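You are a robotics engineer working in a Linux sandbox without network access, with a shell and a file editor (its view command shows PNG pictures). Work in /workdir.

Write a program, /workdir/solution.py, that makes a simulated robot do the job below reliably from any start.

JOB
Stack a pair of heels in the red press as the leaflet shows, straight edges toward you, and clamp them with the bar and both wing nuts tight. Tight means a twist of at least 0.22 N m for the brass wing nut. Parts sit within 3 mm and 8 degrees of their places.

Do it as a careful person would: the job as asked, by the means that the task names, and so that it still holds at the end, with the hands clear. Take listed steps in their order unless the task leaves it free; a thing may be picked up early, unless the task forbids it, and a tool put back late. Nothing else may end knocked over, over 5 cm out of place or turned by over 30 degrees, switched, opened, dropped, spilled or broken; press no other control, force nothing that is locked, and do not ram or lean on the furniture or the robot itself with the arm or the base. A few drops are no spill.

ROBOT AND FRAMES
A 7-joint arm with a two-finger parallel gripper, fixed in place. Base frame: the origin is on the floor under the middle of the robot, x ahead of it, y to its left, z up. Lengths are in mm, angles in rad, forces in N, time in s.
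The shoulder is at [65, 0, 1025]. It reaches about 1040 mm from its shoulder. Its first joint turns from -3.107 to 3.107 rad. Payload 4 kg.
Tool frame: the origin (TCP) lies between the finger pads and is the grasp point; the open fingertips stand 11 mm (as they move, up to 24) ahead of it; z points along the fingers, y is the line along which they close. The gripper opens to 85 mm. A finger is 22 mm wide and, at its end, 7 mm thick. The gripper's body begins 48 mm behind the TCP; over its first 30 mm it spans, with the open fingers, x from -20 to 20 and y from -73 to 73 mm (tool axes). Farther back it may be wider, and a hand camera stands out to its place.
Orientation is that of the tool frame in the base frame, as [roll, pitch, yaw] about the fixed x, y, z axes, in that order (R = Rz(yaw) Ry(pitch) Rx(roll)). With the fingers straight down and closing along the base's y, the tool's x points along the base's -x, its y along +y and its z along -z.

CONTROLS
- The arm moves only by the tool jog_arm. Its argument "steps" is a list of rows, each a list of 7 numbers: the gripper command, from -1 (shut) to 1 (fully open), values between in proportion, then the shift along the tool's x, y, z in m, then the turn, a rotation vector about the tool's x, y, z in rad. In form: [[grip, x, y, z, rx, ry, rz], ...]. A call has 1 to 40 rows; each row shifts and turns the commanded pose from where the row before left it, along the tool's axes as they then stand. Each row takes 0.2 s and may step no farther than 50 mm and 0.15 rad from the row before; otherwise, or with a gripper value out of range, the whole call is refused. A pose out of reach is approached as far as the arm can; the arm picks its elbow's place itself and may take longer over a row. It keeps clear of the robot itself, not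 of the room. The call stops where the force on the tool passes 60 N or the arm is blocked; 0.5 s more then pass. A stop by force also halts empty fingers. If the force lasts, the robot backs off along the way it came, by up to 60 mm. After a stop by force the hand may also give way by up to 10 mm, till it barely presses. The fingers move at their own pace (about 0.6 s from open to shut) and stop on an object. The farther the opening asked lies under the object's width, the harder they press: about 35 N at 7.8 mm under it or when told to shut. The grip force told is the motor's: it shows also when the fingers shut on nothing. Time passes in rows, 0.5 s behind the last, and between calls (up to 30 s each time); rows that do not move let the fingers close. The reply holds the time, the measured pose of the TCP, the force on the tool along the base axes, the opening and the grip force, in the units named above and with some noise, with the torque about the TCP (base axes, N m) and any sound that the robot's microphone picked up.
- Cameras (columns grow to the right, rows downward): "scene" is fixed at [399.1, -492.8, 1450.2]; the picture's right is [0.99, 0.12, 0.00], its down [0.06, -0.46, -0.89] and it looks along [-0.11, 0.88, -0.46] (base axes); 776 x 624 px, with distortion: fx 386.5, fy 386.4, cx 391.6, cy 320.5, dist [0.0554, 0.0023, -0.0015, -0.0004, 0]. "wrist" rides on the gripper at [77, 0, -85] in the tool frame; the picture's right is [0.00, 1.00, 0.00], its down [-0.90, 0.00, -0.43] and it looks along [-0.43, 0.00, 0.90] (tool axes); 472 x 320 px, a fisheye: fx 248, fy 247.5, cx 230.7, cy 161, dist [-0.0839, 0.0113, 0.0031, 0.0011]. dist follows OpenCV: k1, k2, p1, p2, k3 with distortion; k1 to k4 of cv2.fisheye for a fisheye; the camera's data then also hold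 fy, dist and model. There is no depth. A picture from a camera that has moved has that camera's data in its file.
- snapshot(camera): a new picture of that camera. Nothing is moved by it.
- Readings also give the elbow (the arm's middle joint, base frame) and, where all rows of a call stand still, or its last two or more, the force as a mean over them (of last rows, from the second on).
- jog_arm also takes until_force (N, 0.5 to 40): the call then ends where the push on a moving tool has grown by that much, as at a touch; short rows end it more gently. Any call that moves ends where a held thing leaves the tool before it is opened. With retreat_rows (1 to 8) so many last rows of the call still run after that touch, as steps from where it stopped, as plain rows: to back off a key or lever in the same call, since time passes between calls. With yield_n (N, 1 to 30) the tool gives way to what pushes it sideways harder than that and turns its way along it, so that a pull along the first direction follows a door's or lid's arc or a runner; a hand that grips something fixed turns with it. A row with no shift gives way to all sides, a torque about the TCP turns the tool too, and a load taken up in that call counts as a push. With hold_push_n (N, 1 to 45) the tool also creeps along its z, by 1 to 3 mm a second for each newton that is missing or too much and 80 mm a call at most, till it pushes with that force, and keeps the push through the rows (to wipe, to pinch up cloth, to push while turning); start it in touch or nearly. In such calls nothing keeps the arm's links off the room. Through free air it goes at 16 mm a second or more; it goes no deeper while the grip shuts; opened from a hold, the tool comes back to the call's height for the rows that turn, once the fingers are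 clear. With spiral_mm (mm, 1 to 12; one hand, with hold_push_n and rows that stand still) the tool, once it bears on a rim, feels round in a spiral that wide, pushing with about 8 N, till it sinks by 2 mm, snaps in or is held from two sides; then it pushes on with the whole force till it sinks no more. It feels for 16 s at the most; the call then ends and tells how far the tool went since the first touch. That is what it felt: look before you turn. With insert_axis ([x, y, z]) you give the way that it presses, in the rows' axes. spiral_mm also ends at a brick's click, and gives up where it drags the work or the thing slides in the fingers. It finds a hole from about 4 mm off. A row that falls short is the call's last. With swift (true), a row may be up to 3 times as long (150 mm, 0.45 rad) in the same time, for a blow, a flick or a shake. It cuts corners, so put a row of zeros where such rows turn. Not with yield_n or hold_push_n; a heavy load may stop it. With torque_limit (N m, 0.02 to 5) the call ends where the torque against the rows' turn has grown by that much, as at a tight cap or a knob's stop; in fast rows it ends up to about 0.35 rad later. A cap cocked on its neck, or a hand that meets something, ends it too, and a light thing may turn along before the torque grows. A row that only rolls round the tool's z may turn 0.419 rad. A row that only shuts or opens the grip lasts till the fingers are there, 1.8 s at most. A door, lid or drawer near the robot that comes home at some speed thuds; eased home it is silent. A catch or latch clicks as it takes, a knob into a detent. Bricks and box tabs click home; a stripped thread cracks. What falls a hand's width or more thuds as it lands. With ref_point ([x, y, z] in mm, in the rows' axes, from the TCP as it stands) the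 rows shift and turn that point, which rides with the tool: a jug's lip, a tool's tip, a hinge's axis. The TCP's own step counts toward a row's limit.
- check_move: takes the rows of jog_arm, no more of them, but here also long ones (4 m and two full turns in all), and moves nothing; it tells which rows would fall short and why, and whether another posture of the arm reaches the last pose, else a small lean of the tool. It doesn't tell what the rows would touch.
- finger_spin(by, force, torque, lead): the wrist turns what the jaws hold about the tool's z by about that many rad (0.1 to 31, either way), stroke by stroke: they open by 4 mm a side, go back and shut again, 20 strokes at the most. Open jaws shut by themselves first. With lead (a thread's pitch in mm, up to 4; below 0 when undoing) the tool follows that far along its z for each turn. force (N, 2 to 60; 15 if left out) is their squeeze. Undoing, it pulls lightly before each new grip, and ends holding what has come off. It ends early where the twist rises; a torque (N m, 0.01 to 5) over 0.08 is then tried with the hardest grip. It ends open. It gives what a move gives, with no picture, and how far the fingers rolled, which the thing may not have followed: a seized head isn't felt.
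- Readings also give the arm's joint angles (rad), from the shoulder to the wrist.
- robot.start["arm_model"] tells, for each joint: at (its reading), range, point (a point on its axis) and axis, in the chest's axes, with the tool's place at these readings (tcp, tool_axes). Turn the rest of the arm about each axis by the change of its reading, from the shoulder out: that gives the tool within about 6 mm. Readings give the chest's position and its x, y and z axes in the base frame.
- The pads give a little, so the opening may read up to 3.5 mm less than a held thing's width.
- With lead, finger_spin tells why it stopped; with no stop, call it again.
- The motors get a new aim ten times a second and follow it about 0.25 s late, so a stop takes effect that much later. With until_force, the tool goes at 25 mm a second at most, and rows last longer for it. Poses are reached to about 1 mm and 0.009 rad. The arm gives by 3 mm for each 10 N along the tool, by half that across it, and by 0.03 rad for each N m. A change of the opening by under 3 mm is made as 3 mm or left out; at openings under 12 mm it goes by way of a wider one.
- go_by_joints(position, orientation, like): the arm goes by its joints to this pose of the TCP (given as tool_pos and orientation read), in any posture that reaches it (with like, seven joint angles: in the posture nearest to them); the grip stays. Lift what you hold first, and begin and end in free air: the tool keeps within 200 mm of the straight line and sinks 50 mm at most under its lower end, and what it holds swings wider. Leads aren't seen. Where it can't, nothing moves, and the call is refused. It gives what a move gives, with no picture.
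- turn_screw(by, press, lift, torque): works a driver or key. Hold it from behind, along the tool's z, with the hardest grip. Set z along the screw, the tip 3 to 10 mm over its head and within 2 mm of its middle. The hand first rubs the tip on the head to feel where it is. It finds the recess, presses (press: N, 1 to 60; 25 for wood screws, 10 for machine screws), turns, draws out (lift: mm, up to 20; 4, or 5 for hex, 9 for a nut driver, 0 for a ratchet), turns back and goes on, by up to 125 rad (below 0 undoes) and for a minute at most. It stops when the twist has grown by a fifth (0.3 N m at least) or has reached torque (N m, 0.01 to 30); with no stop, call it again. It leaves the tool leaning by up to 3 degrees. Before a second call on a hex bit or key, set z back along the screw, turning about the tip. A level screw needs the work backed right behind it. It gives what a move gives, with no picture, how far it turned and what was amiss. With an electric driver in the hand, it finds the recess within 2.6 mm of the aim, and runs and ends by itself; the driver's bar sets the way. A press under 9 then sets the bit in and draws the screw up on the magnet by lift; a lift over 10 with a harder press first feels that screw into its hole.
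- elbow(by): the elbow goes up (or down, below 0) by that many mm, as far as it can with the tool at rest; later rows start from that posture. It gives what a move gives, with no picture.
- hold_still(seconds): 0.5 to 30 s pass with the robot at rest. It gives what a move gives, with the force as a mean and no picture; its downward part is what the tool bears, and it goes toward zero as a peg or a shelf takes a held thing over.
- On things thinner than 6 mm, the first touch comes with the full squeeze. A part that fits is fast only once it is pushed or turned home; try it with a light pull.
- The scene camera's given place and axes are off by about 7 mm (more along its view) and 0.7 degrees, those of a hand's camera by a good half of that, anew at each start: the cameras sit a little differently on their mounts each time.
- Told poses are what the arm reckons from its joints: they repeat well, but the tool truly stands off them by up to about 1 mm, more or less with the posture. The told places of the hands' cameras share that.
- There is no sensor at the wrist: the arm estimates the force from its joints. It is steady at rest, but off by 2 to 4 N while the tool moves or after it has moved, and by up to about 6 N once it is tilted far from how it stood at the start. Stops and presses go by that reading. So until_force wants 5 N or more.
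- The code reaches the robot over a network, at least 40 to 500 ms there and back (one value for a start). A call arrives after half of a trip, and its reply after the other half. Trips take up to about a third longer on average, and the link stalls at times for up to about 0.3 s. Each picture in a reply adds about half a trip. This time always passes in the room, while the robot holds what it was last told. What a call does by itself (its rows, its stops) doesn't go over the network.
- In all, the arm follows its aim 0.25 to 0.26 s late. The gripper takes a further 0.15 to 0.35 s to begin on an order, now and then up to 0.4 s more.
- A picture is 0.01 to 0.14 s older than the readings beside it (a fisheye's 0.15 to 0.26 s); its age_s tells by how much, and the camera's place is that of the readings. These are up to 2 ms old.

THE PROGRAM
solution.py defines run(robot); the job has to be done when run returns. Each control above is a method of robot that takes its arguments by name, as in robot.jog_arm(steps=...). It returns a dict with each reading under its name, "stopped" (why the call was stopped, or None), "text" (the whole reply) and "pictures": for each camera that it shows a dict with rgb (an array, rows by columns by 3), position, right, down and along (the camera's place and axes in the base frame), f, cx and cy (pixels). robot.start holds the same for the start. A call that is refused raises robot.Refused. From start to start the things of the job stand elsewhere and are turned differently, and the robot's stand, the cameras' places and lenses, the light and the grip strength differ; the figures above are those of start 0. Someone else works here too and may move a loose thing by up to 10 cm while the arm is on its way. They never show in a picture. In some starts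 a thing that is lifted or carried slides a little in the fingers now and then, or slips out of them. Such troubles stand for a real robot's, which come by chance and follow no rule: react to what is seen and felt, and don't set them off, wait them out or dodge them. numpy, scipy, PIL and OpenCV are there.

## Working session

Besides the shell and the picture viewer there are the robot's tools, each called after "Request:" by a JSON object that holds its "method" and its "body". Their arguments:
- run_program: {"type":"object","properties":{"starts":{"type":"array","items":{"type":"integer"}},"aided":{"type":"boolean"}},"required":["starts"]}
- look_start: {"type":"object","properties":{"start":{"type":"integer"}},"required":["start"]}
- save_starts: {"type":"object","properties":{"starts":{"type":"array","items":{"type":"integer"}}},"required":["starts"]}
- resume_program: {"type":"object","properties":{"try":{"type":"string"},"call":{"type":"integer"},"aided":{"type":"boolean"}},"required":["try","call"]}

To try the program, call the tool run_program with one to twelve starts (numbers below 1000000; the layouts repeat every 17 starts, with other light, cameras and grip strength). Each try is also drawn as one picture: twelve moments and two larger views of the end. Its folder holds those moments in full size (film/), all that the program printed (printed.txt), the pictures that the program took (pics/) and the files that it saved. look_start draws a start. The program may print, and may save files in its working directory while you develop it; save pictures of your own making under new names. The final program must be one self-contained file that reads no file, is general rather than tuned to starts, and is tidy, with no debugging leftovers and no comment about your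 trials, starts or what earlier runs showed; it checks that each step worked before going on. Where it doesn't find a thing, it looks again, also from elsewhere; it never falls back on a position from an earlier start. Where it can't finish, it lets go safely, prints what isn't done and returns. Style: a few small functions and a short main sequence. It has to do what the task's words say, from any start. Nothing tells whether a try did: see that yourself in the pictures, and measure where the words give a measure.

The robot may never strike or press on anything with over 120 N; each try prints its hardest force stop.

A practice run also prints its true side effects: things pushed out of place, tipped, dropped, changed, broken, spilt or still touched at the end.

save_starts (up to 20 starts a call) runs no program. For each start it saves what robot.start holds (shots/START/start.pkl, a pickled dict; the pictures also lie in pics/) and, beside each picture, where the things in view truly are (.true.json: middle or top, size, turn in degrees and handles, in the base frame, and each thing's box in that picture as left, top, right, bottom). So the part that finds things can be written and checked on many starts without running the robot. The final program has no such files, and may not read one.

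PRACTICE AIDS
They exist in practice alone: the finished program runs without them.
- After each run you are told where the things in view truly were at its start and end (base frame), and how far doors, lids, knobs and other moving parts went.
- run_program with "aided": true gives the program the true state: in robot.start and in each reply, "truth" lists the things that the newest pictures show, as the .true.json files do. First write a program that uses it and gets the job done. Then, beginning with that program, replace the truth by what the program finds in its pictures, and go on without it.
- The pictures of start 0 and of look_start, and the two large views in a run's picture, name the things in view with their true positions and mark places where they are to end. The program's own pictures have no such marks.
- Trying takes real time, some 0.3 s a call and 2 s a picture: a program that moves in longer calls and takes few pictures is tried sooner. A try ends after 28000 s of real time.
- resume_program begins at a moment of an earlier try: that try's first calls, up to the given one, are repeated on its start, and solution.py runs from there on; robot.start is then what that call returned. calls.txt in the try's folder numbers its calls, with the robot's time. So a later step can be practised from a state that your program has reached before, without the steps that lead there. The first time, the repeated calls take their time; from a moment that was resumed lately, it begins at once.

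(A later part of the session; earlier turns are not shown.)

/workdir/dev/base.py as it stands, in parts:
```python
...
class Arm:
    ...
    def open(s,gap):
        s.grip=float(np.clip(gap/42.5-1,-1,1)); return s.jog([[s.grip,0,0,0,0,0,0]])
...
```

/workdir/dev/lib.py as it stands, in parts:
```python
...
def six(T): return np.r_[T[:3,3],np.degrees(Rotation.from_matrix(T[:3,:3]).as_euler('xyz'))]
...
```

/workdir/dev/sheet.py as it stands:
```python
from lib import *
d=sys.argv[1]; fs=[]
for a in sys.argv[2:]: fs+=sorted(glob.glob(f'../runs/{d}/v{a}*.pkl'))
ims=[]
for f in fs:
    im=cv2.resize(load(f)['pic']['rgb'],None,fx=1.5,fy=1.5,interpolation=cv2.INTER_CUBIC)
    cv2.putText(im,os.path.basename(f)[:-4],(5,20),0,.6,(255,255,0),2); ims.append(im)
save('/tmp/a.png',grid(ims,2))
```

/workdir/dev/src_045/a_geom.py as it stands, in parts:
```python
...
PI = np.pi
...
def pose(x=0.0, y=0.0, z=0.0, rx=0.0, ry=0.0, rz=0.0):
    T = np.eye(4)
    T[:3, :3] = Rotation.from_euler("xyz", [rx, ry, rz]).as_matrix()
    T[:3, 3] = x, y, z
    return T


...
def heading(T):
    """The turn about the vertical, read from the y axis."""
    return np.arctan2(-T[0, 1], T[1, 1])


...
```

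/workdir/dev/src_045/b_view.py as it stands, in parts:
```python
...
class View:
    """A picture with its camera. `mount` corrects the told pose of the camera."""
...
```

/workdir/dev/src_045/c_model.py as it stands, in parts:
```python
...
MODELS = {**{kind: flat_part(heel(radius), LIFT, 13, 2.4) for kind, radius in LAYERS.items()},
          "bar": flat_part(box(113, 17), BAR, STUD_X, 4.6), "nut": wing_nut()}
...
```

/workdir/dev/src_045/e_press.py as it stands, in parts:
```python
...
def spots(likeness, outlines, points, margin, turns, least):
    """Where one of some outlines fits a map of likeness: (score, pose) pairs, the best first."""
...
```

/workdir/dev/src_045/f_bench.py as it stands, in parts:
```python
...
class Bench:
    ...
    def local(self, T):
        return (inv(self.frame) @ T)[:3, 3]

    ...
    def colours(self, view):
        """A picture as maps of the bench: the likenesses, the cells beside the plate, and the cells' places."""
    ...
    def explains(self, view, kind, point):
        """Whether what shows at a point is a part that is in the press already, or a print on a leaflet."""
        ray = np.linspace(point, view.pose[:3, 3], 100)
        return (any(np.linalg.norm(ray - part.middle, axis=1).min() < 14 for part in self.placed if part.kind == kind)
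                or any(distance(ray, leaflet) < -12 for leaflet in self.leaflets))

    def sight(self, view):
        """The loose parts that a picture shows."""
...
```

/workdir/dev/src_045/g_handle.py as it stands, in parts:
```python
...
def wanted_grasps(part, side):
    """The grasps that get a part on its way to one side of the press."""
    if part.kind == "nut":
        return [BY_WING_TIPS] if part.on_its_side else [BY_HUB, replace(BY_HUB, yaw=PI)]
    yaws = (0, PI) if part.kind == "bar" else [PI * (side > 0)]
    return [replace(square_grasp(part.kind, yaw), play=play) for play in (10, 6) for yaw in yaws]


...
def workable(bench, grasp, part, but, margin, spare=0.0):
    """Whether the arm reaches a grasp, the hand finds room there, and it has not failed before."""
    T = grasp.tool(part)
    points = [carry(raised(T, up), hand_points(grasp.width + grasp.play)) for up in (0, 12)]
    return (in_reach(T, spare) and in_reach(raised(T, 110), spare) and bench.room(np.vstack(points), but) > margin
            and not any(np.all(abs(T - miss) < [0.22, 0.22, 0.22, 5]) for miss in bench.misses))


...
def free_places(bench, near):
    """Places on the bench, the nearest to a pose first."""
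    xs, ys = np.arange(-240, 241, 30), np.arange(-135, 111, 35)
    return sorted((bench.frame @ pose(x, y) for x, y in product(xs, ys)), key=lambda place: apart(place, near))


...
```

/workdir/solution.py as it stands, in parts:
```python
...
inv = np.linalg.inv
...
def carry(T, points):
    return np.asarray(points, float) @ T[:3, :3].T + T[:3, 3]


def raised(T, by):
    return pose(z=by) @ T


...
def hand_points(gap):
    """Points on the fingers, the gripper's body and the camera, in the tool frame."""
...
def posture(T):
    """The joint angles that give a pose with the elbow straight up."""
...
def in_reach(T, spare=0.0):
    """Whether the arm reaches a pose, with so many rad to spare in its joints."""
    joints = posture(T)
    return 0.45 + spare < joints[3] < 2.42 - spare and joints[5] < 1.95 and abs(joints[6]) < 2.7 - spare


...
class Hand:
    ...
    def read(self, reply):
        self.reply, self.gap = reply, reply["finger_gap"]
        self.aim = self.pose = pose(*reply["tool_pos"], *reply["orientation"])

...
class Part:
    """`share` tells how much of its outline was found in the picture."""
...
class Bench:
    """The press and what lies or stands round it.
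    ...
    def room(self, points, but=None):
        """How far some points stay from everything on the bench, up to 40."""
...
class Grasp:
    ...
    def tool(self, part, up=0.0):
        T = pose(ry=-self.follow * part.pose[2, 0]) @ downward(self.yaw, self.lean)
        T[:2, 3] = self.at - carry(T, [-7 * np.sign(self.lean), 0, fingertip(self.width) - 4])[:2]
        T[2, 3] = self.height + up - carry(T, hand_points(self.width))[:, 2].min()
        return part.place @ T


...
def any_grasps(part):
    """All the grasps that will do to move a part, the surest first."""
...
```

```bash
cd /workdir/runs && cat 048_start111/notes.txt | head -40; echo; cat 048_start138/notes.txt | head -40; ls 048_start138 | head -80; echo; cat 048_start108/notes.txt | grep -n -B12 -A8 trouble; cat 048_start132/notes.txt | grep -n -B8 -A8 trouble
```

```text
[('cream', -127, 102), ('cream', 282, -108), ('orange', 184, -87), ('orange', -304, 108), ('brown', -218, -60), ('brown', 235, 79), ('black', 147, 115), ('black', -129, -167), ('bar', 8, -85), ('nut', -147, 12), ('nut', 8, 71)]
KEEP step0 46 87.7
near cream 0.92 [0.37 0.07 0.01 0.   0.   0.18]
took cream level -1.08 gap 58.8 59.0 at [ 282. -108.    0.    0.    0.  -65.] 109.9
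 load 0.83 0.88 [0.67 0.1  0.56] [ 0.02  0.09  1.54 -0.12 -0.06 -0.19]
 line_up off [-0.55 -1.69 45.99  0.04 -0.76 -0.21] lag [1.86 0.45]
 load 0.97 1.0 [0.28 0.03 0.63] [-0.01  0.02  1.07 -0.09 -0.44  0.04]
 line_up off [-0.03 -0.26 37.57  0.15 -0.01  0.64] lag [1.93 0.88]
down cream -1 [-0.42  0.26 -0.33  0.04 -0.13  0.58] [1.2, -0.9, 2.6] 129.2
KEEP step1 67 132.0
nudge cream [-126.78  102.35    0.      0.      0.    117.84] [-77.99  82.04  26.2  180.     0.    67.41] [-128.77  103.17   26.2 ]
KEEP trouble82 82 202.5
KEEP trouble99 99 266.3
KEEP trouble116 116 329.2
KEEP trouble133 133 391.7
KEEP trouble150 150 454.7
KEEP trouble167 167 517.0
KEEP trouble184 184 585.4
KEEP trouble201 201 648.5

[('cream', -77, 97), ('cream', 259, -179), ('orange', -186, -23), ('orange', 282, 107), ('brown', 265, -58), ('brown', -180, 61), ('black', 190, 99), ('black', -336, -26), ('bar', -128, -123), ('nut', 123, -124), ('nut', 148, -12)]
KEEP step0 46 77.3
near cream 0.91 [ 0.26  0.18  0.02  0.    0.   -0.12]
took cream level -0.72 gap 58.9 59.0 at [ 259. -179.    0.    0.    0.   37.] 100.9
KEEP trouble58 58 107.0
shift cream yaw 3.14 w 59.0 lean 0.3 [-77.33  97.3 ] [ 210. -135.] 0.52
near cream 0.82 [ 0.13 -0.31 -0.02  0.    0.    0.25]
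took cream level -0.52 gap 58.9 59.0 at [-77.  97.  -0.   0.   0. 113.] 169.4
near cream 0.96 [-0.43  0.29  0.03  0.    0.    0.42]
took cream level -0.16 gap 59.2 59.0 at [ 214. -137.    0.    0.    0.  143.] 206.2
 load 0.37 0.87 [-0.92  0.27 -0.27] [-11.12   0.31  -2.76  -0.15  -2.29   1.81]
 line_up off [-12.55  -1.35  40.35   0.26  -2.46   1.74] lag [2.1  0.35]
 load 0.27 0.52 [0.51 0.26 0.1 ] [-9.76  0.44 -4.1  -0.07  0.52  2.51]
 line_up off [ 1.89  0.16 34.1   0.18  2.47  0.67] lag [1.88 0.48]
 load 0.28 0.57 [ 0.79 -0.22 -0.04] [-9.71  0.7  -4.11  0.1   0.36  2.78]
 line_up off [ 0.   -0.3  35.27  0.08 -0.2   0.46] lag [2.11 0.76]
spiral
down cream -1 [ 2.48 -0.35  2.74 -0.16 -0.42  0.17] [-0.6, 0.7, -0.5] 234.0
KEEP step1 116 236.4
KEEP trouble116 116 236.4
KEEP trouble133 133 269.9
KEEP trouble150 150 305.1
KEEP trouble167 167 342.4
KEEP trouble184 184 379.4
KEEP trouble201 201 415.8
KEEP trouble218 218 453.4
KEEP trouble235 235 489.8
calls.txt
film
film.png
log.txt
notes.txt
pics
printed.txt
solution.py
state_step0.pkl
state_step1.pkl
state_trouble116.pkl
state_trouble133.pkl
state_trouble150.pkl
state_trouble167.pkl
state_trouble184.pkl
state_trouble201.pkl
state_trouble218.pkl
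state_trouble235.pkl
state_trouble58.pkl
v001_find_press.pkl
v002_calibrate.pkl
v003_calibrate.pkl
v004_calibrate.pkl
v005_calibrate.pkl
v006_calibrate.pkl
v007_calibrate.pkl
v008_calibrate.pkl
v009_calibrate.pkl
v010_calibrate.pkl
v011_survey.pkl
v012_survey.pkl
v013_survey.pkl
v014_survey.pkl
v015_close_in.pkl
v016_look_again.pkl
v017_survey.pkl
v018_survey.pkl
v019_survey.pkl
v020_survey.pkl
v021_close_in.pkl
v022_look_again.pkl
v023_close_in.pkl
v024_look_again.pkl
v025_line_up.pkl
v026_line_up.pkl
v027_line_up.pkl
v028_survey.pkl
v029_survey.pkl
v030_survey.pkl
v031_survey.pkl
v032_survey.pkl
v033_survey.pkl
v034_survey.pkl
v035_survey.pkl
v036_survey.pkl
v037_survey.pkl
v038_survey.pkl
v039_survey.pkl
v040_survey.pkl
v041_survey.pkl
v042_survey.pkl
v043_survey.pkl
v044_survey.pkl
v045_survey.pkl
v046_survey.pkl
v047_survey.pkl
v048_survey.pkl
v049_survey.pkl
v050_survey.pkl
v051_survey.pkl
v052_survey.pkl
v053_survey.pkl
v054_survey.pkl
v055_survey.pkl

80- load 0.54 0.79 [ 0.13 -0.7  -0.13] [-3.45  0.15 -3.7  -0.07  0.13 -0.18]
81- line_up off [-4.12  0.15 31.    0.05  0.25 -0.16] lag [ 0.27 -0.44]
82- load 0.46 0.77 [ 0.67 -0.65 -0.2 ] [-5.2  -0.05 -4.54 -0.    0.51 -0.22]
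83- line_up off [-1.63  0.58 25.91  0.11  0.63 -0.19] lag [-0.31 -0.67]
84- load 0.5 0.8 [ 0.8  -0.47 -0.1 ] [-6.52  0.33 -4.34 -0.07  0.71 -0.19]
85- line_up off [-1.72 -1.05 25.86 -0.19  0.2  -0.1 ] lag [ 0.84 -0.07]
86- load 0.42 0.78 [ 0.6  -0.64 -0.22] [-8.99  0.07 -3.72 -0.01  0.23 -0.21]
87- line_up off [-1.55  0.3  27.02  0.11 -0.62 -0.09] lag [0.06 0.15]
88- load 0.42 0.78 [ 0.68 -0.56 -0.17] [-9.    0.17 -3.67 -0.02  0.17 -0.23]
89- line_up off [-0.65  0.17 25.94 -0.14 -0.17 -0.12] lag [ 0.1  -0.25]
90-spiral
91-down bar -1 [-2.3   1.2  21.95  0.22 -0.28  0.86] [0.6, -0.8, 6.3] 579.7
92:KEEP trouble273 273 583.4
93-shift bar yaw 0 w 34 lean 0 [   6.56 -121.25] [  90. -135.] -0.0
94-near bar 0.97 [ 0.28  0.2  -0.05  0.    0.    0.03]
95-took bar level 1.08 gap 34.0 34 at [   2. -120.   -0.    0.    0.  159.] 672.2
96-near bar 0.97 [-0.45 -0.12 -0.07  0.    0.   -0.02]
97-took bar level 1.08 gap 34.0 34 at [  90. -135.   -0.    0.    0.  159.] 700.0
98- load 0.65 0.8 [ 0.79  0.43 -0.31] [-6.01  0.39 -1.39 -0.09 -0.2  -0.04]
99- line_up off [ 0.78 -0.06 34.75  0.02 -1.15 -0.29] lag [0.37 0.15]
100- load 0.69 0.79 [ 0.74  0.23 -0.2 ] [ 1.85  0.28 -0.73  0.03 -0.55 -0.07]
125-nut 1 0.78 [95.76 -0.01 50.11 -0.    0.   88.86] 806.1
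126- turned 0.0 33.6 0.19/17 0.08/17 0.12/17 0.13/17 0.17/17 0.21/16 0.20/16 0.14/16 0.21/16 0.19/16 0.16/16
127-nut 1 0.81 [95.88  0.06 43.77  0.   -0.   32.38] 921.0
128-KEEP step13 526 921.0
129-nut -1 0.76 [-95.88   0.07  43.51   0.     0.    51.48] 935.2
130- turned 15.37 33.9 0.25/17 0.19/17 0.09/17 0.05/17 0.14/17 0.13/17 0.15/17 0.17/17 0.02/16 0.20/16 0.66/16 0.91/16 0.94/16 0.85/17 1.05/17 1.16/17
131-nut -1 0.82 [-95.94   0.12  43.43  -0.    -0.    64.78] 981.2
132-KEEP step14 573 981.2
133:KEEP trouble574 574 986.1
134-nut 1 0.87 [95.86 -0.   43.69 -0.    0.   31.93] 1018.0
135- turned 14.77 33.7 0.64/16 0.52/16 0.59/16 0.67/16 0.73/16 0.73/16 0.62/16 0.67/16 0.93/17 0.79/17 0.93/17 0.81/17 0.76/16 0.74/17 1.01/17 1.09/17
136-nut 1 0.77 [95.91  0.04 43.36  0.    0.   12.  ] 1072.6
```

View /workdir/runs/048_start111/film.png

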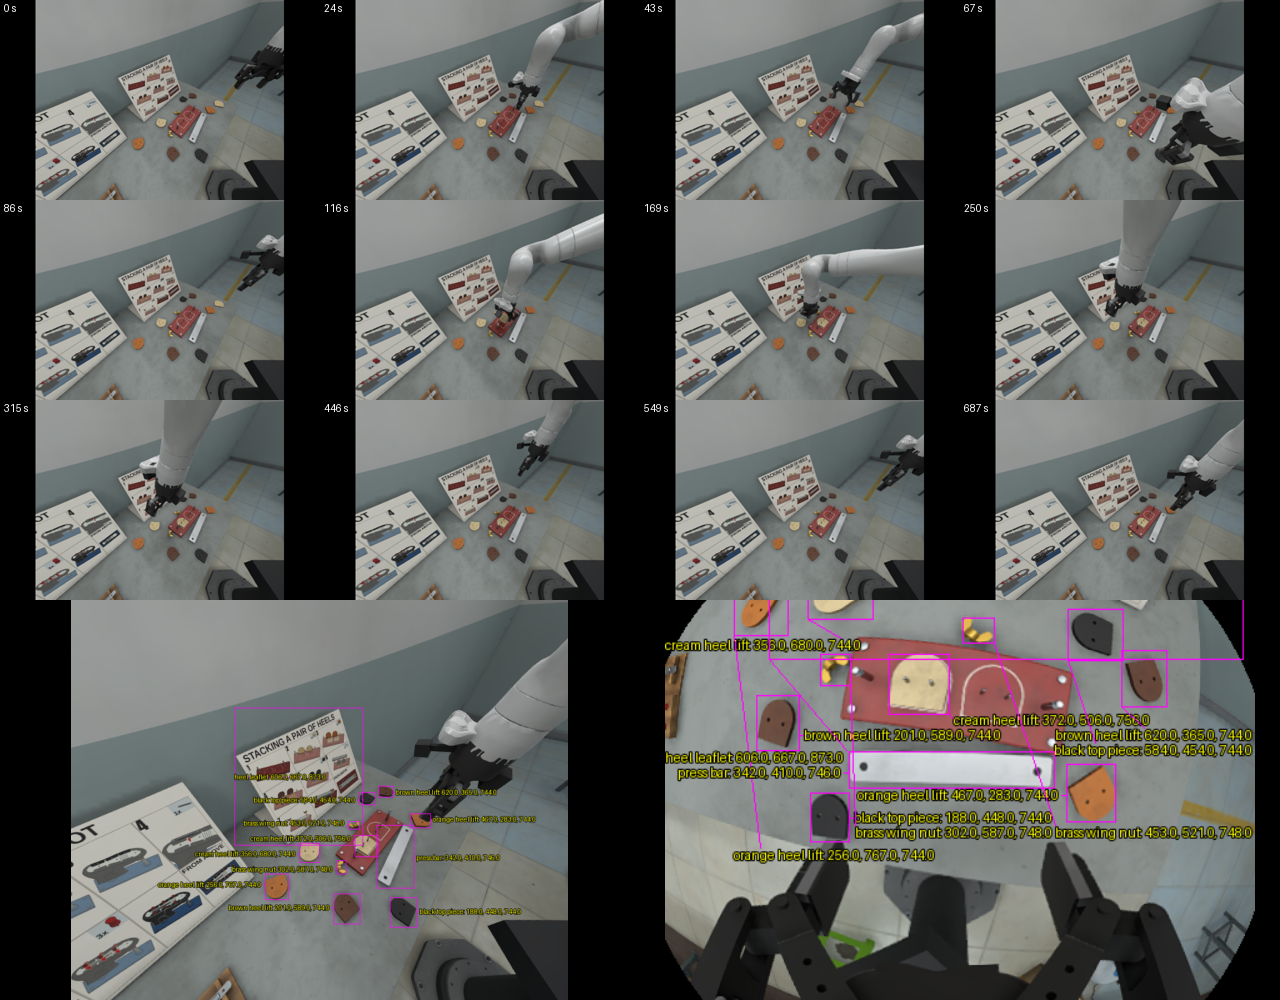

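```bash
cd /workdir/dev && cat lib.py | head -40; cat > t31.py <<'EOF'
import sys,pickle
sys.path.insert(0,'/workdir')
exec(open('/workdir/solution.py').read())
def load(path):
    d=pickle.load(open('/workdir/runs/'+path+'.pkl','rb'))
    bench=Bench(d['press']); bench.paper_from,bench.leaflets=d['paper'],d['leaflets']
    bench.loose=[Part(*p) for p in d['loose']]; bench.placed=[Part(*p) for p in d['placed']]; bench.fallen=d['fallen']
    return bench
for path in sys.argv[1:]:
    b=load(path)
    print(path)
    for l in b.leaflets: print(carry(inv(b.frame),l).round().tolist())
    for p in b.loose:
        print(p.kind,six(inv(b.frame)@p.pose))
        if p.kind=='cream':
            for g in any_grasps(p)[:48:1]:
                T=g.tool(p)
                pts=np.vstack([carry(raised(T, up), hand_points(g.width + g.play)) for up in (0, 12)])
                print('   ',round(g.yaw,2),g.lean,g.play,in_reach(T),in_reach(raised(T,110)),round(b.room(pts,p),1),posture(T))
EOF
python3 t31.py 048_start111/state_step1 | head -70
```

```text
import glob, pickle, os, sys
_d=os.path.dirname(os.path.abspath(__file__))
for _f in sorted(glob.glob(_d+'/src/*.py')): exec(compile(open(_f).read(),_f,'exec'))
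from vis import load, save, grid
np.set_printoptions(precision=2,suppress=True,linewidth=170)
def six(T): return np.r_[T[:3,3],np.degrees(Rotation.from_matrix(T[:3,:3]).as_euler('xyz'))]
def overlay(view,items,s=3,box=None):
    im=cv2.resize(view.lens['rgb'],None,fx=s,fy=s,interpolation=cv2.INTER_CUBIC)
    for e,T,col in items:
        for u,v in e.seen(view,T)[1]: cv2.circle(im,(int((u+.5)*s*16-8),int((v+.5)*s*16-8)),14,col,-1,cv2.LINE_AA,4)
    if box: im=im[box[1]*s:box[3]*s,box[0]*s:box[2]*s]
    return im
import json
def views(d,who='*'):
    return [pickle.load(open(f,'rb')) for f in sorted(glob.glob(f'{d}/v*_{who}.pkl'))]
def truth(s):
    return json.load(open(sorted(glob.glob(f'{_d}/../shots/{s%17}/pics/*scene*.true.json'))[0]))
def note(*a): print(*a)
048_start111/state_step1
[[-460.0, 180.0, 0.0], [-460.0, 276.0, 265.0], [-460.0, 373.0, 0.0], [-335.0, 180.0, 0.0], [-335.0, 276.0, 265.0], [-335.0, 373.0, 0.0]]
[[-208.0, 188.0, 0.0], [-207.0, 284.0, 265.0], [-208.0, 381.0, 0.0], [218.0, 187.0, 0.0], [218.0, 283.0, 265.0], [218.0, 380.0, 0.0]]
cream [-126.78  102.35    0.      0.      0.    117.84]
    0 0 10 False False 29.4 [ 1.11  1.3   0.    0.48 -0.    1.36 -2.98]
    3.14 0 10 True False 20.4 [ 1.11  1.3   0.    0.48 -0.    1.36  0.16]
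    1.57 0 10 True False 9.7 [ 1.1   1.3   0.    0.47 -0.    1.36 -1.4 ]
    4.71 0 10 True False 9.7 [1.1  1.3  0.   0.47 0.   1.36 1.74]
    -0.77 0 10 True False 25.4 [ 1.1   1.29  0.    0.52 -0.    1.34  2.54]
    2.37 0 10 True False 18.4 [ 1.1   1.29  0.    0.52 -0.    1.34 -0.6 ]
    0.77 0 10 False False 8.1 [ 1.1   1.33  0.    0.43 -0.    1.38 -2.2 ]
    3.91 0 10 False False 8.1 [1.1  1.33 0.   0.43 0.   1.38 0.94]
    0 0 5 False False 27.2 [ 1.11  1.3   0.    0.48 -0.    1.36 -2.98]
    3.14 0 5 True False 20.4 [ 1.11  1.3   0.    0.48 -0.    1.36  0.16]
    1.57 0 5 True False 10.6 [ 1.1   1.3   0.    0.47 -0.    1.36 -1.4 ]
    4.71 0 5 True False 10.6 [1.1  1.3  0.   0.47 0.   1.36 1.74]
    -0.77 0 5 True False 26.1 [ 1.1   1.29  0.    0.52 -0.    1.34  2.54]
    2.37 0 5 True False 18.4 [ 1.1   1.29  0.    0.52 -0.    1.34 -0.6 ]
    0.77 0 5 False False 8.7 [ 1.1   1.33  0.    0.43 -0.    1.38 -2.2 ]
    3.91 0 5 False False 8.7 [1.1  1.33 0.   0.43 0.   1.38 0.94]
    0 0.3 10 False False 26.3 [ 1.13  1.53  0.    0.    0.05  1.91 -2.99]
    3.14 0.3 10 True True 40 [ 1.09  1.05  0.    1.12 -0.09  0.68  0.25]
    1.57 0.3 10 True False 9.4 [ 1.23  1.27  0.    0.58  0.31  1.29 -1.61]
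    4.71 0.3 10 False False 7.9 [ 0.98  1.5   0.    0.05 -0.29  1.67  1.84]
    -0.77 0.3 10 False False 20.1 [ 1.04  1.53  0.    0.   -0.16  1.87  2.58]
    2.37 0.3 10 True True 27.3 [ 1.18  1.08  0.    1.04  0.26  0.8  -0.84]
    0.77 0.3 10 False False 6.1 [ 1.2   1.53  0.    0.    0.23  1.81 -2.26]
    3.91 0.3 10 True True 9.4 [ 1.    1.16  0.    0.86 -0.31  0.99  1.2 ]
    0 0.3 5 False False 23.9 [ 1.13  1.53  0.    0.    0.05  1.91 -2.99]
    3.14 0.3 5 True True 40 [ 1.09  1.05  0.    1.12 -0.09  0.68  0.25]
    1.57 0.3 5 True False 11.8 [ 1.23  1.27  0.    0.58  0.31  1.29 -1.61]
    4.71 0.3 5 False False 10.0 [ 0.98  1.5   0.    0.05 -0.29  1.67  1.84]
    -0.77 0.3 5 False False 20.3 [ 1.04  1.53  0.    0.   -0.16  1.87  2.58]
    2.37 0.3 5 True True 28.0 [ 1.18  1.08  0.    1.04  0.26  0.8  -0.84]
    0.77 0.3 5 False False 8.3 [ 1.2   1.53  0.    0.    0.23  1.81 -2.26]
    3.91 0.3 5 True True 8.7 [ 1.    1.16  0.    0.86 -0.31  0.99  1.2 ]
    0 -0.3 10 False False 9.8 [ 1.09  1.05  0.    1.12 -0.09  0.68 -2.89]
    3.14 -0.3 10 False False -3.3 [1.13 1.53 0.   0.   0.05 1.91 0.15]
    1.57 -0.3 10 False False 7.9 [ 0.98  1.5   0.    0.05 -0.29  1.67 -1.3 ]
    4.71 -0.3 10 True False 9.4 [1.23 1.27 0.   0.58 0.31 1.29 1.53]
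    -0.77 -0.3 10 True True 26.6 [1.18 1.08 0.   1.04 0.26 0.8  2.3 ]
    2.37 -0.3 10 False False -5.6 [ 1.04  1.53  0.    0.   -0.16  1.87 -0.56]
    0.77 -0.3 10 True True 9.4 [ 1.    1.16  0.    0.86 -0.31  0.99 -1.94]
    3.91 -0.3 10 False False 6.1 [1.2  1.53 0.   0.   0.23 1.81 0.88]
    0 -0.3 5 False False 9.8 [ 1.09  1.05  0.    1.12 -0.09  0.68 -2.89]
    3.14 -0.3 5 False False -3.3 [1.13 1.53 0.   0.   0.05 1.91 0.15]
    1.57 -0.3 5 False False 10.0 [ 0.98  1.5   0.    0.05 -0.29  1.67 -1.3 ]
    4.71 -0.3 5 True False 11.8 [1.23 1.27 0.   0.58 0.31 1.29 1.53]
    -0.77 -0.3 5 True True 26.6 [1.18 1.08 0.   1.04 0.26 0.8  2.3 ]
    2.37 -0.3 5 False False -5.6 [ 1.04  1.53  0.    0.   -0.16  1.87 -0.56]
    0.77 -0.3 5 True True 8.7 [ 1.    1.16  0.    0.86 -0.31  0.99 -1.94]
    3.91 -0.3 5 False False 8.3 [1.2  1.53 0.   0.   0.23 1.81 0.88]
orange [-304.26  107.74   -0.01    0.      0.    153.86]
brown [-218.22  -59.65   -0.01    0.      0.     -9.79]
brown [ 234.74   79.25   -0.      0.      0.   -149.78]
black [147.49 115.3   -0.01   0.     0.    90.2 ]
black [-128.83 -167.49   -0.01    0.      0.      3.93]
bar [  7.69 -85.13   0.02   0.     0.     8.28]
nut [-154.43   18.17    8.49   90.      3.03   51.66]
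nut [  3.05  62.35   8.5   90.    -1.22 151.08]
orange [ 184.01  -86.77   -0.01    0.      0.   -137.72]
```

View /workdir/runs/048_start138/film.png

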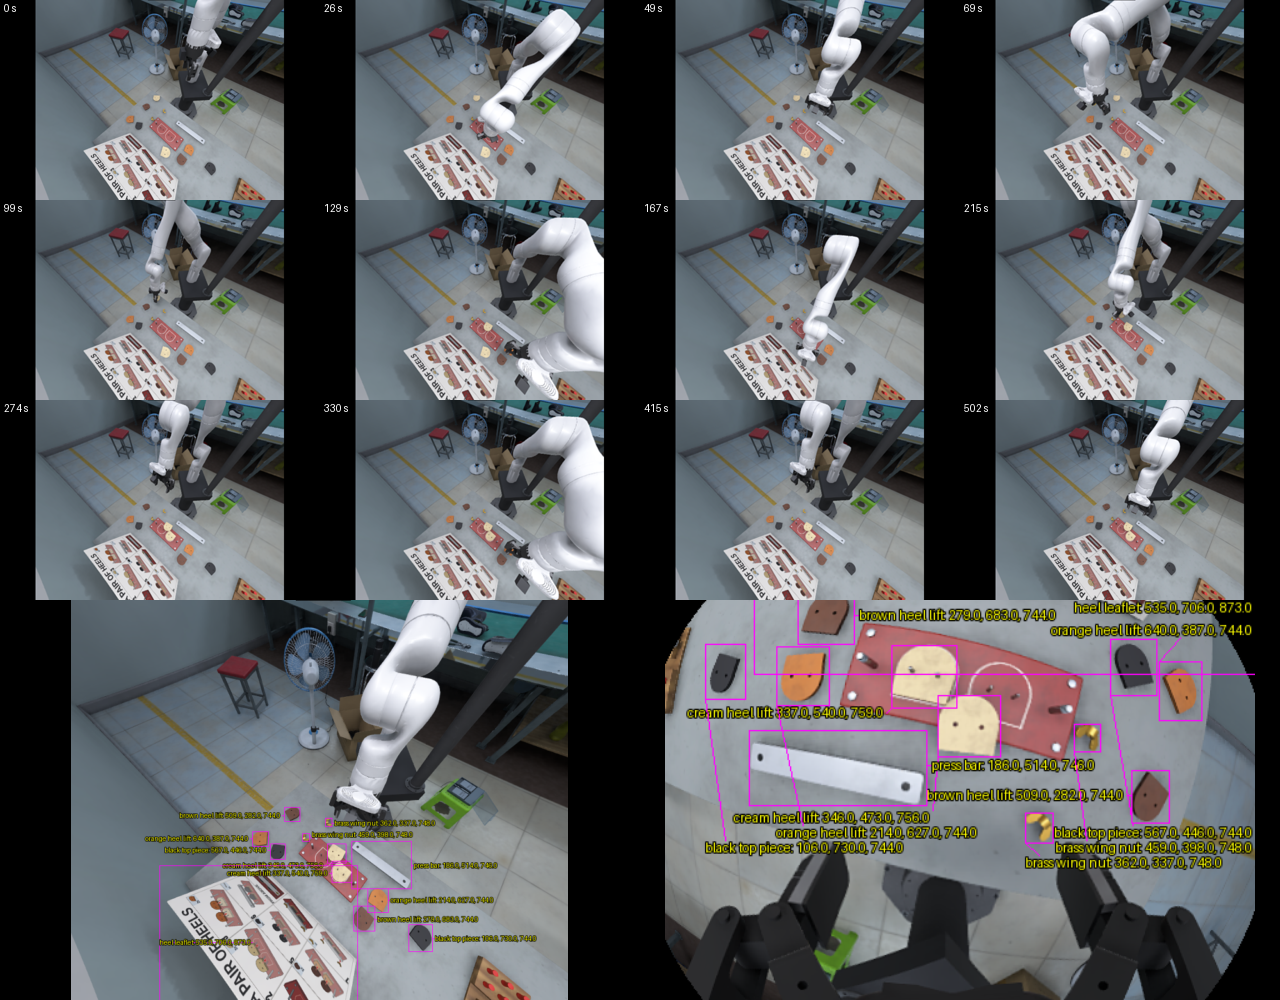

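```bash
cd /workdir/dev && cat >> lib.py <<'EOF'
def bench_of(path):
    d=pickle.load(open('/workdir/runs/'+path+'.pkl','rb'))
    bench=Bench(d['press']); bench.paper_from,bench.leaflets=d['paper'],d['leaflets']
    bench.loose=[Part(*p) for p in d['loose']]; bench.placed=[Part(*p) for p in d['placed']]; bench.fallen=d['fallen']
    return bench
def view_of(f):
    d=pickle.load(open(glob.glob('/workdir/runs/'+f+'*.pkl')[0],'rb')); return View(d['pic'],d['offset'],d['mount'])
EOF
cat > t31.py <<'EOF'
from lib import *
b=bench_of('048_start111/state_step1')
part=[p for p in b.loose if p.kind=='cream'][0]
here=part.place
wanted=wanted_grasps(part,1)[0]
gs=[g for g in any_grasps(part) if workable(b,g,part,part,4)]
print(len(gs))
for place in free_places(b,here):
  for turn in np.arange(-PI,PI,PI/6):
    moved = Part(part.kind, pose(*place[:3, 3], rz=heading(here) + turn) @ inv(here) @ part.pose)
    r=b.room(moved.corners,part)
    if r>20:
        T=wanted.tool(moved); pts=np.vstack([carry(raised(T, up), hand_points(wanted.width + wanted.play)) for up in (0, 12)])
        print(b.local(place)[:2],round(turn,1),round(r),in_reach(T,.3),in_reach(raised(T,110),.3),round(b.room(pts,part)),posture(T)[[3,5,6]],[workable(b,g,moved,part,6,.1) for g in gs[:4]])
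EOF
python3 t31.py | awk 'NR<140'
```

```text
26
[-120.  110.] -3.1 23 False False 32 [ 0.4   1.4  -2.96] [np.False_, np.False_, np.False_, np.False_]
[-120.  110.] -2.6 22 False False 19 [ 0.39  1.41 -2.44] [np.False_, np.False_, np.False_, np.False_]
[-120.  110.] -2.1 32 False False 18 [ 0.38  1.42 -1.91] [np.False_, np.False_, True, np.False_]
[-120.  110.] -1.6 23 False False 18 [ 0.38  1.42 -1.39] [np.False_, np.False_, True, np.False_]
[-120.  110.] -1.0 22 False False 13 [ 0.38  1.42 -0.87] [True, np.False_, True, True]
[-120.  110.] -0.5 30 False False 13 [ 0.4   1.41 -0.35] [True, True, True, True]
[-120.  110.] -0.0 29 False False 13 [0.42 1.4  0.18] [True, True, True, True]
[-120.  110.] 0.5 28 False False 14 [0.43 1.39 0.7 ] [True, True, np.False_, True]
[-120.  110.] 1.0 28 False False 13 [0.44 1.38 1.23] [True, True, np.False_, True]
[-120.  110.] 1.6 28 False False 13 [0.44 1.38 1.75] [np.False_, True, np.False_, np.False_]
[-120.  110.] 2.1 29 False False 26 [0.44 1.39 2.28] [np.False_, np.False_, np.False_, np.False_]
[-120.  110.] 2.6 30 False False 33 [0.42 1.39 2.8 ] [np.False_, np.False_, np.False_, np.False_]
[-150.  110.] -3.1 27 False False 33 [ 0.24  1.5  -3.  ] [np.False_, np.False_, np.False_, np.False_]
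[-150.  110.] -2.6 22 False False 31 [ 0.21  1.51 -2.47] [np.False_, np.False_, np.False_, np.False_]
[-150.  110.] -2.1 32 False False 18 [ 0.19  1.53 -1.95] [np.False_, np.False_, np.False_, np.False_]
[-150.  110.] -1.6 28 False False 18 [ 0.18  1.53 -1.43] [np.False_, np.False_, True, np.False_]
[-150.  110.] -1.0 22 False False 13 [ 0.2   1.52 -0.91] [True, np.False_, True, True]
[-150.  110.] -0.5 30 False False 13 [ 0.23  1.51 -0.39] [True, True, True, True]
[-150.  110.] -0.0 29 False False 13 [0.26 1.49 0.14] [True, True, True, True]
[-150.  110.] 0.5 28 False False 35 [0.28 1.47 0.66] [True, True, np.False_, True]
[-150.  110.] 1.0 28 False False 16 [0.3  1.47 1.19] [np.False_, True, np.False_, np.False_]
[-150.  110.] 1.6 28 False False 13 [0.3  1.46 1.71] [np.False_, True, np.False_, np.False_]
[-150.  110.] 2.1 29 False False 26 [0.29 1.47 2.24] [np.False_, np.False_, np.False_, np.False_]
[-150.  110.] 2.6 30 False False 33 [0.27 1.48 2.76] [np.False_, np.False_, np.False_, np.False_]
[-90. 110.] -3.1 23 False False 31 [ 0.51  1.35 -2.92] [np.False_, np.False_, np.False_, np.False_]
[-90. 110.] -2.6 22 False False 19 [ 0.49  1.35 -2.4 ] [np.False_, np.False_, np.False_, np.False_]
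[-90. 110.] -2.1 32 False False 18 [ 0.49  1.36 -1.87] [np.False_, np.False_, True, np.False_]
[-90. 110.] -1.6 23 False False 18 [ 0.49  1.36 -1.35] [np.False_, np.False_, True, np.False_]
[-90. 110.] -1.0 22 False False 12 [ 0.49  1.35 -0.83] [True, np.False_, True, True]
[-90. 110.] -0.5 30 False False 13 [ 0.5   1.35 -0.31] [True, True, True, True]
[-90. 110.] -0.0 29 False False 13 [0.52 1.34 0.22] [True, True, True, True]
[-90. 110.] 0.5 28 False False 14 [0.53 1.33 0.74] [True, True, np.False_, True]
[-90. 110.] 1.0 28 False False 13 [0.54 1.33 1.27] [True, True, np.False_, True]
[-90. 110.] 1.6 28 False False 13 [0.54 1.33 1.79] [np.False_, True, np.False_, np.False_]
[-90. 110.] 2.1 29 False False 26 [0.53 1.33 2.32] [np.False_, np.False_, np.False_, np.False_]
[-90. 110.] 2.6 30 False False 33 [0.52 1.34 2.84] [np.False_, np.False_, np.False_, np.False_]
[-180.  110.] -3.1 40 False False 34 [ 0.    1.63 -3.04] [np.False_, np.False_, np.False_, np.False_]
[-180.  110.] -2.6 40 False False 31 [ 0.    1.63 -2.51] [np.False_, np.False_, np.False_, np.False_]
[-180.  110.] -2.1 40 False False 29 [ 0.    1.63 -1.99] [np.False_, np.False_, np.False_, np.False_]
[-180.  110.] -1.6 40 False False 28 [ 0.    1.63 -1.47] [np.False_, np.False_, True, np.False_]
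[-180.  110.] -1.0 40 False False 13 [ 0.    1.63 -0.95] [True, np.False_, True, True]
[-180.  110.] -0.5 40 False False 13 [ 0.    1.63 -0.42] [True, np.False_, True, True]
[-180.  110.] -0.0 38 False False 13 [0.   1.63 0.1 ] [True, True, True, True]
[-180.  110.] 0.5 38 False False 35 [0.   1.63 0.62] [True, True, np.False_, True]
[-180.  110.] 1.0 40 False False 33 [0.   1.63 1.15] [np.False_, True, np.False_, np.False_]
[-180.  110.] 1.6 39 False False 24 [0.   1.63 1.67] [np.False_, True, np.False_, np.False_]
[-180.  110.] 2.1 38 False False 26 [0.   1.63 2.2 ] [np.False_, np.False_, np.False_, np.False_]
[-180.  110.] 2.6 40 False False 36 [0.   1.63 2.72] [np.False_, np.False_, np.False_, np.False_]
[-180.   75.] -3.1 23 False False 33 [ 0.55  1.32 -3.05] [np.False_, np.False_, np.False_, np.False_]
[-180.   75.] -2.6 24 False False 33 [ 0.54  1.33 -2.53] [np.False_, np.False_, np.False_, np.False_]
[-180.   75.] -2.1 23 False False 22 [ 0.53  1.33 -2.01] [np.False_, np.False_, True, np.False_]
[-180.   75.] -1.0 25 False False 14 [ 0.53  1.33 -0.97] [True, np.False_, True, True]
[-180.   75.] -0.5 22 False False 13 [ 0.54  1.33 -0.44] [True, True, True, True]
[-180.   75.] 0.5 24 False False 39 [0.57 1.31 0.6 ] [True, True, np.False_, True]
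[-180.   75.] 1.0 25 False False 19 [0.57 1.31 1.13] [True, True, np.False_, True]
[-180.   75.] 1.6 24 False False 13 [0.58 1.31 1.65] [np.False_, True, np.False_, np.False_]
[-180.   75.] 2.1 23 False False 10 [0.57 1.31 2.18] [np.False_, np.False_, np.False_, np.False_]
[-180.   75.] 2.6 23 False False 12 [0.56 1.31 2.71] [np.False_, np.False_, np.False_, np.False_]
[-60. 110.] -3.1 23 False False 28 [ 0.58  1.3  -2.88] [np.False_, np.False_, np.False_, np.False_]
[-60. 110.] -2.6 22 False False 19 [ 0.57  1.31 -2.35] [np.False_, np.False_, np.False_, np.False_]
[-60. 110.] -2.1 23 False False 18 [ 0.56  1.31 -1.83] [np.False_, np.False_, np.False_, np.False_]
[-60. 110.] -1.6 21 False False 18 [ 0.56  1.31 -1.31] [True, np.False_, True, True]
[-60. 110.] -1.0 22 False False 12 [ 0.57  1.31 -0.79] [True, np.False_, True, True]
[-60. 110.] -0.5 25 False False 13 [ 0.58  1.3  -0.27] [True, np.False_, True, True]
[-60. 110.] -0.0 21 False False 13 [0.59 1.3  0.26] [True, True, True, True]
[-60. 110.] 0.5 28 False False 14 [0.6  1.29 0.78] [True, True, np.False_, True]
[-60. 110.] 1.0 28 False False 13 [0.61 1.29 1.31] [True, True, np.False_, True]
[-60. 110.] 1.6 28 False False 13 [0.61 1.29 1.83] [np.False_, True, np.False_, np.False_]
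[-60. 110.] 2.1 27 False False 14 [0.6  1.29 2.36] [np.False_, np.False_, np.False_, np.False_]
[-60. 110.] 2.6 27 False False 15 [0.59 1.3  2.88] [np.False_, np.False_, np.False_, np.False_]
[-210.  110.] -2.6 26 False False 31 [ 0.    1.63 -2.55] [np.False_, np.False_, np.False_, np.False_]
[-210.  110.] -2.1 27 False False 29 [ 0.    1.63 -2.03] [np.False_, np.False_, np.False_, np.False_]
[-210.  110.] -1.6 26 False False 29 [ 0.    1.63 -1.51] [np.False_, np.False_, True, np.False_]
[-210.  110.] -1.0 26 False False 13 [ 0.    1.63 -0.98] [np.False_, np.False_, True, np.False_]
[-210.  110.] -0.5 26 False False 13 [ 0.    1.63 -0.46] [True, np.False_, True, True]
[-210.  110.] -0.0 27 False False 19 [0.   1.63 0.06] [True, True, np.False_, True]
[-210.  110.] 0.5 28 False False 35 [0.   1.63 0.59] [True, True, np.False_, True]
[-210.  110.] 1.0 24 False False 33 [0.   1.63 1.11] [np.False_, True, np.False_, np.False_]
[-210.  110.] 2.1 27 False False 15 [0.   1.63 2.16] [np.False_, np.False_, np.False_, np.False_]
[-210.  110.] 2.6 26 False False 15 [0.   1.63 2.69] [np.False_, np.False_, np.False_, np.False_]
[-210.   75.] -3.1 32 False False 36 [ 0.41  1.4  -3.09] [np.False_, np.False_, np.False_, np.False_]
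[-210.   75.] -2.6 40 False False 40 [ 0.39  1.41 -2.57] [np.False_, np.False_, np.False_, np.False_]
[-210.   75.] -2.1 40 False False 40 [ 0.38  1.42 -2.05] [np.False_, np.False_, np.False_, np.False_]
[-210.   75.] -1.6 40 False False 27 [ 0.37  1.42 -1.53] [np.False_, np.False_, True, np.False_]
[-210.   75.] -1.0 39 False False 23 [ 0.38  1.42 -1.  ] [True, np.False_, True, True]
[-210.   75.] -0.5 39 False False 23 [ 0.39  1.41 -0.48] [True, True, True, True]
[-210.   75.] -0.0 40 False False 36 [0.41 1.4  0.04] [True, True, True, True]
[-210.   75.] 0.5 40 False False 40 [0.43 1.39 0.57] [True, True, np.False_, True]
[-210.   75.] 1.0 36 False False 40 [0.44 1.39 1.09] [True, True, np.False_, True]
[-210.   75.] 1.6 33 False False 26 [0.44 1.38 1.62] [np.False_, True, np.False_, np.False_]
[-210.   75.] 2.1 40 False False 27 [0.44 1.39 2.14] [np.False_, np.False_, np.False_, np.False_]
[-210.   75.] 2.6 36 False False 28 [0.42 1.39 2.67] [np.False_, np.False_, np.False_, np.False_]
[-210.   40.] -3.1 26 False False 30 [ 0.72  1.22 -3.11] [np.False_, np.False_, np.False_, np.False_]
[-210.   40.] -2.6 27 False False 29 [ 0.71  1.23 -2.59] [np.False_, np.False_, np.False_, np.False_]
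[-210.   40.] -2.1 23 False False 29 [ 0.7   1.23 -2.07] [np.False_, np.False_, np.False_, np.False_]
[-210.   40.] -1.6 21 False False 23 [ 0.7   1.23 -1.55] [np.False_, np.False_, True, np.False_]
[-210.   40.] -1.0 30 False False 16 [ 0.7   1.23 -1.03] [True, np.False_, True, True]
[-210.   40.] -0.5 24 False False 17 [ 0.71  1.23 -0.5 ] [True, np.False_, True, True]
[-210.   40.] -0.0 21 False False 31 [0.72 1.22 0.02] [True, True, True, True]
[-210.   40.] 0.5 27 False False 26 [0.73 1.22 0.54] [True, True, True, True]
[-210.   40.] 1.0 26 False False 24 [0.74 1.21 1.07] [True, True, np.False_, True]
[-210.   40.] 1.6 25 False False 21 [0.74 1.21 1.59] [True, True, np.False_, True]
[-210.   40.] 2.1 25 False False 11 [0.74 1.21 2.12] [np.False_, True, np.False_, np.False_]
[-210.   40.] 2.6 26 False False 13 [0.73 1.22 2.64] [np.False_, np.False_, np.False_, np.False_]
[-240.   40.] -3.1 32 False False 40 [0.6  1.29 3.13] [np.False_, np.False_, np.False_, np.False_]
[-240.   40.] -2.6 34 False False 36 [ 0.59  1.3  -2.63] [np.False_, np.False_, np.False_, np.False_]
[-240.   40.] -2.1 33 False False 30 [ 0.58  1.3  -2.11] [np.False_, np.False_, True, np.False_]
[-240.   40.] -1.6 32 False False 16 [ 0.58  1.3  -1.59] [np.False_, np.False_, True, np.False_]
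[-240.   40.] -1.0 32 False False 16 [ 0.58  1.3  -1.06] [True, np.False_, True, True]
[-240.   40.] -0.5 33 False False 28 [ 0.59  1.3  -0.54] [True, True, True, True]
[-240.   40.] -0.0 34 False False 40 [ 0.6   1.29 -0.02] [True, True, True, True]
[-240.   40.] 0.5 33 False False 36 [0.61 1.28 0.51] [True, True, True, True]
[-240.   40.] 1.0 25 False False 25 [0.62 1.28 1.03] [True, True, np.False_, True]
[-240.   40.] 1.6 33 False False 21 [0.63 1.28 1.56] [np.False_, True, np.False_, np.False_]
[-240.   40.] 2.1 35 False False 21 [0.62 1.28 2.08] [np.False_, True, np.False_, np.False_]
[-240.   40.] 2.6 25 False False 30 [0.62 1.28 2.61] [np.False_, np.False_, np.False_, np.False_]
[ 60. 110.] -2.6 22 False False 10 [ 0.71  1.23 -2.18] [np.False_, np.False_, True, np.False_]
[-240. -135.] -1.0 20 True True 24 [ 1.44  0.81 -1.22] [True, np.False_, True, True]
[-240. -135.] 1.0 20 True True 11 [1.45 0.8  0.88] [True, np.False_, True, True]
[-240. -135.] 2.6 21 False False 34 [1.45 0.8  2.45] [np.False_, True, np.False_, np.False_]
[180.   5.] -2.1 20 True True 11 [ 1.29  0.89 -1.47] [True, True, True, True]
[210.   5.] 0.5 21 True True 10 [1.29 0.9  1.2 ] [True, True, True, True]
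[240. -30.] -3.1 20 True True 11 [ 1.4   0.83 -2.39] [True, np.False_, True, True]
[240. -30.] -1.0 21 True True 31 [ 1.4   0.83 -0.31] [True, True, True, True]
[240. -30.] -0.5 20 True True 14 [1.41 0.83 0.22] [True, True, True, True]
[240. -30.] 1.6 21 True True 36 [1.41 0.83 2.32] [True, np.False_, np.False_, True]
```

```bash
cd /workdir/dev && cat > t32.py <<'EOF'
from lib import *
b=bench_of('048_start138/state_trouble58'); b.fallen={'cream'}
for n in (17,18,19,20):
    v=view_of(f'048_start138/v{n:03d}')
    print(n,[(p.kind,round(p.share,2),six(inv(b.frame)@p.pose).round().tolist()) for p in b.sight(v) if p.kind=='cream'])
b=bench_of('048_start138/state_trouble116'); b.fallen={'cream'}
print([six(inv(b.frame)@p.pose) for p in b.placed])
for n in range(28,34):
    v=view_of(f'048_start138/v{n:03d}')
    maps,bare,points=b.colours(v)
    print(n,[(round(float(s),2),b.local(T).round(),b.explains(v,'cream',T[:3,3])) for s,T in spots(maps['cream'],MODELS['cream'].outlines,points,8,np.arange(0,2*PI,PI/12),0.3)])
    print(n,[(p.kind,round(p.share,2),six(inv(b.frame)@p.pose).round().tolist()) for p in b.sight(v) if p.kind=='cream'])
EOF
python3 t32.py; python3 sheet.py 048_start138 017 018 019 020 025 027
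```

```text
17 [('cream', np.float64(0.79), [25.0, -39.0, 0.0, 0.0, 0.0, 8.0])]
18 [('cream', np.float64(0.84), [-77.0, 98.0, -0.0, 0.0, 0.0, 113.0])]
19 [('cream', np.float64(0.89), [-77.0, 97.0, 0.0, 0.0, 0.0, 112.0])]
20 [('cream', np.float64(0.86), [9.0, -40.0, 0.0, 0.0, 0.0, 8.0]), ('cream', np.float64(0.79), [-68.0, 90.0, 12.0, 18.0, -5.0, -162.0])]
[array([-36.34,  -0.09,  14.33,  -0.17,  -0.43,   0.15])]
28 [(0.8, array([ 22., -40.,   8.]), False), (0.76, array([-33.,   5.,   8.]), True)]
28 [('cream', np.float64(0.76), [24.0, -39.0, 0.0, 0.0, 0.0, 10.0])]
29 [(0.75, array([-32.,  -2.,   8.]), True)]
29 []
30 [(0.81, array([-50.,  -5.,   8.]), True)]
30 []
31 [(0.85, array([ 10., -40.,   8.]), False), (0.8, array([-47.,   5.,   8.]), True)]
31 [('cream', np.float64(0.86), [9.0, -40.0, 0.0, 0.0, 0.0, 8.0])]
32 [(0.82, array([ 22., -40.,   8.]), False), (0.76, array([-33.,   5.,   8.]), True)]
32 [('cream', np.float64(0.75), [24.0, -40.0, 0.0, 0.0, 0.0, 10.0])]
33 [(0.75, array([-32.,  -2.,   8.]), True)]
33 []
```

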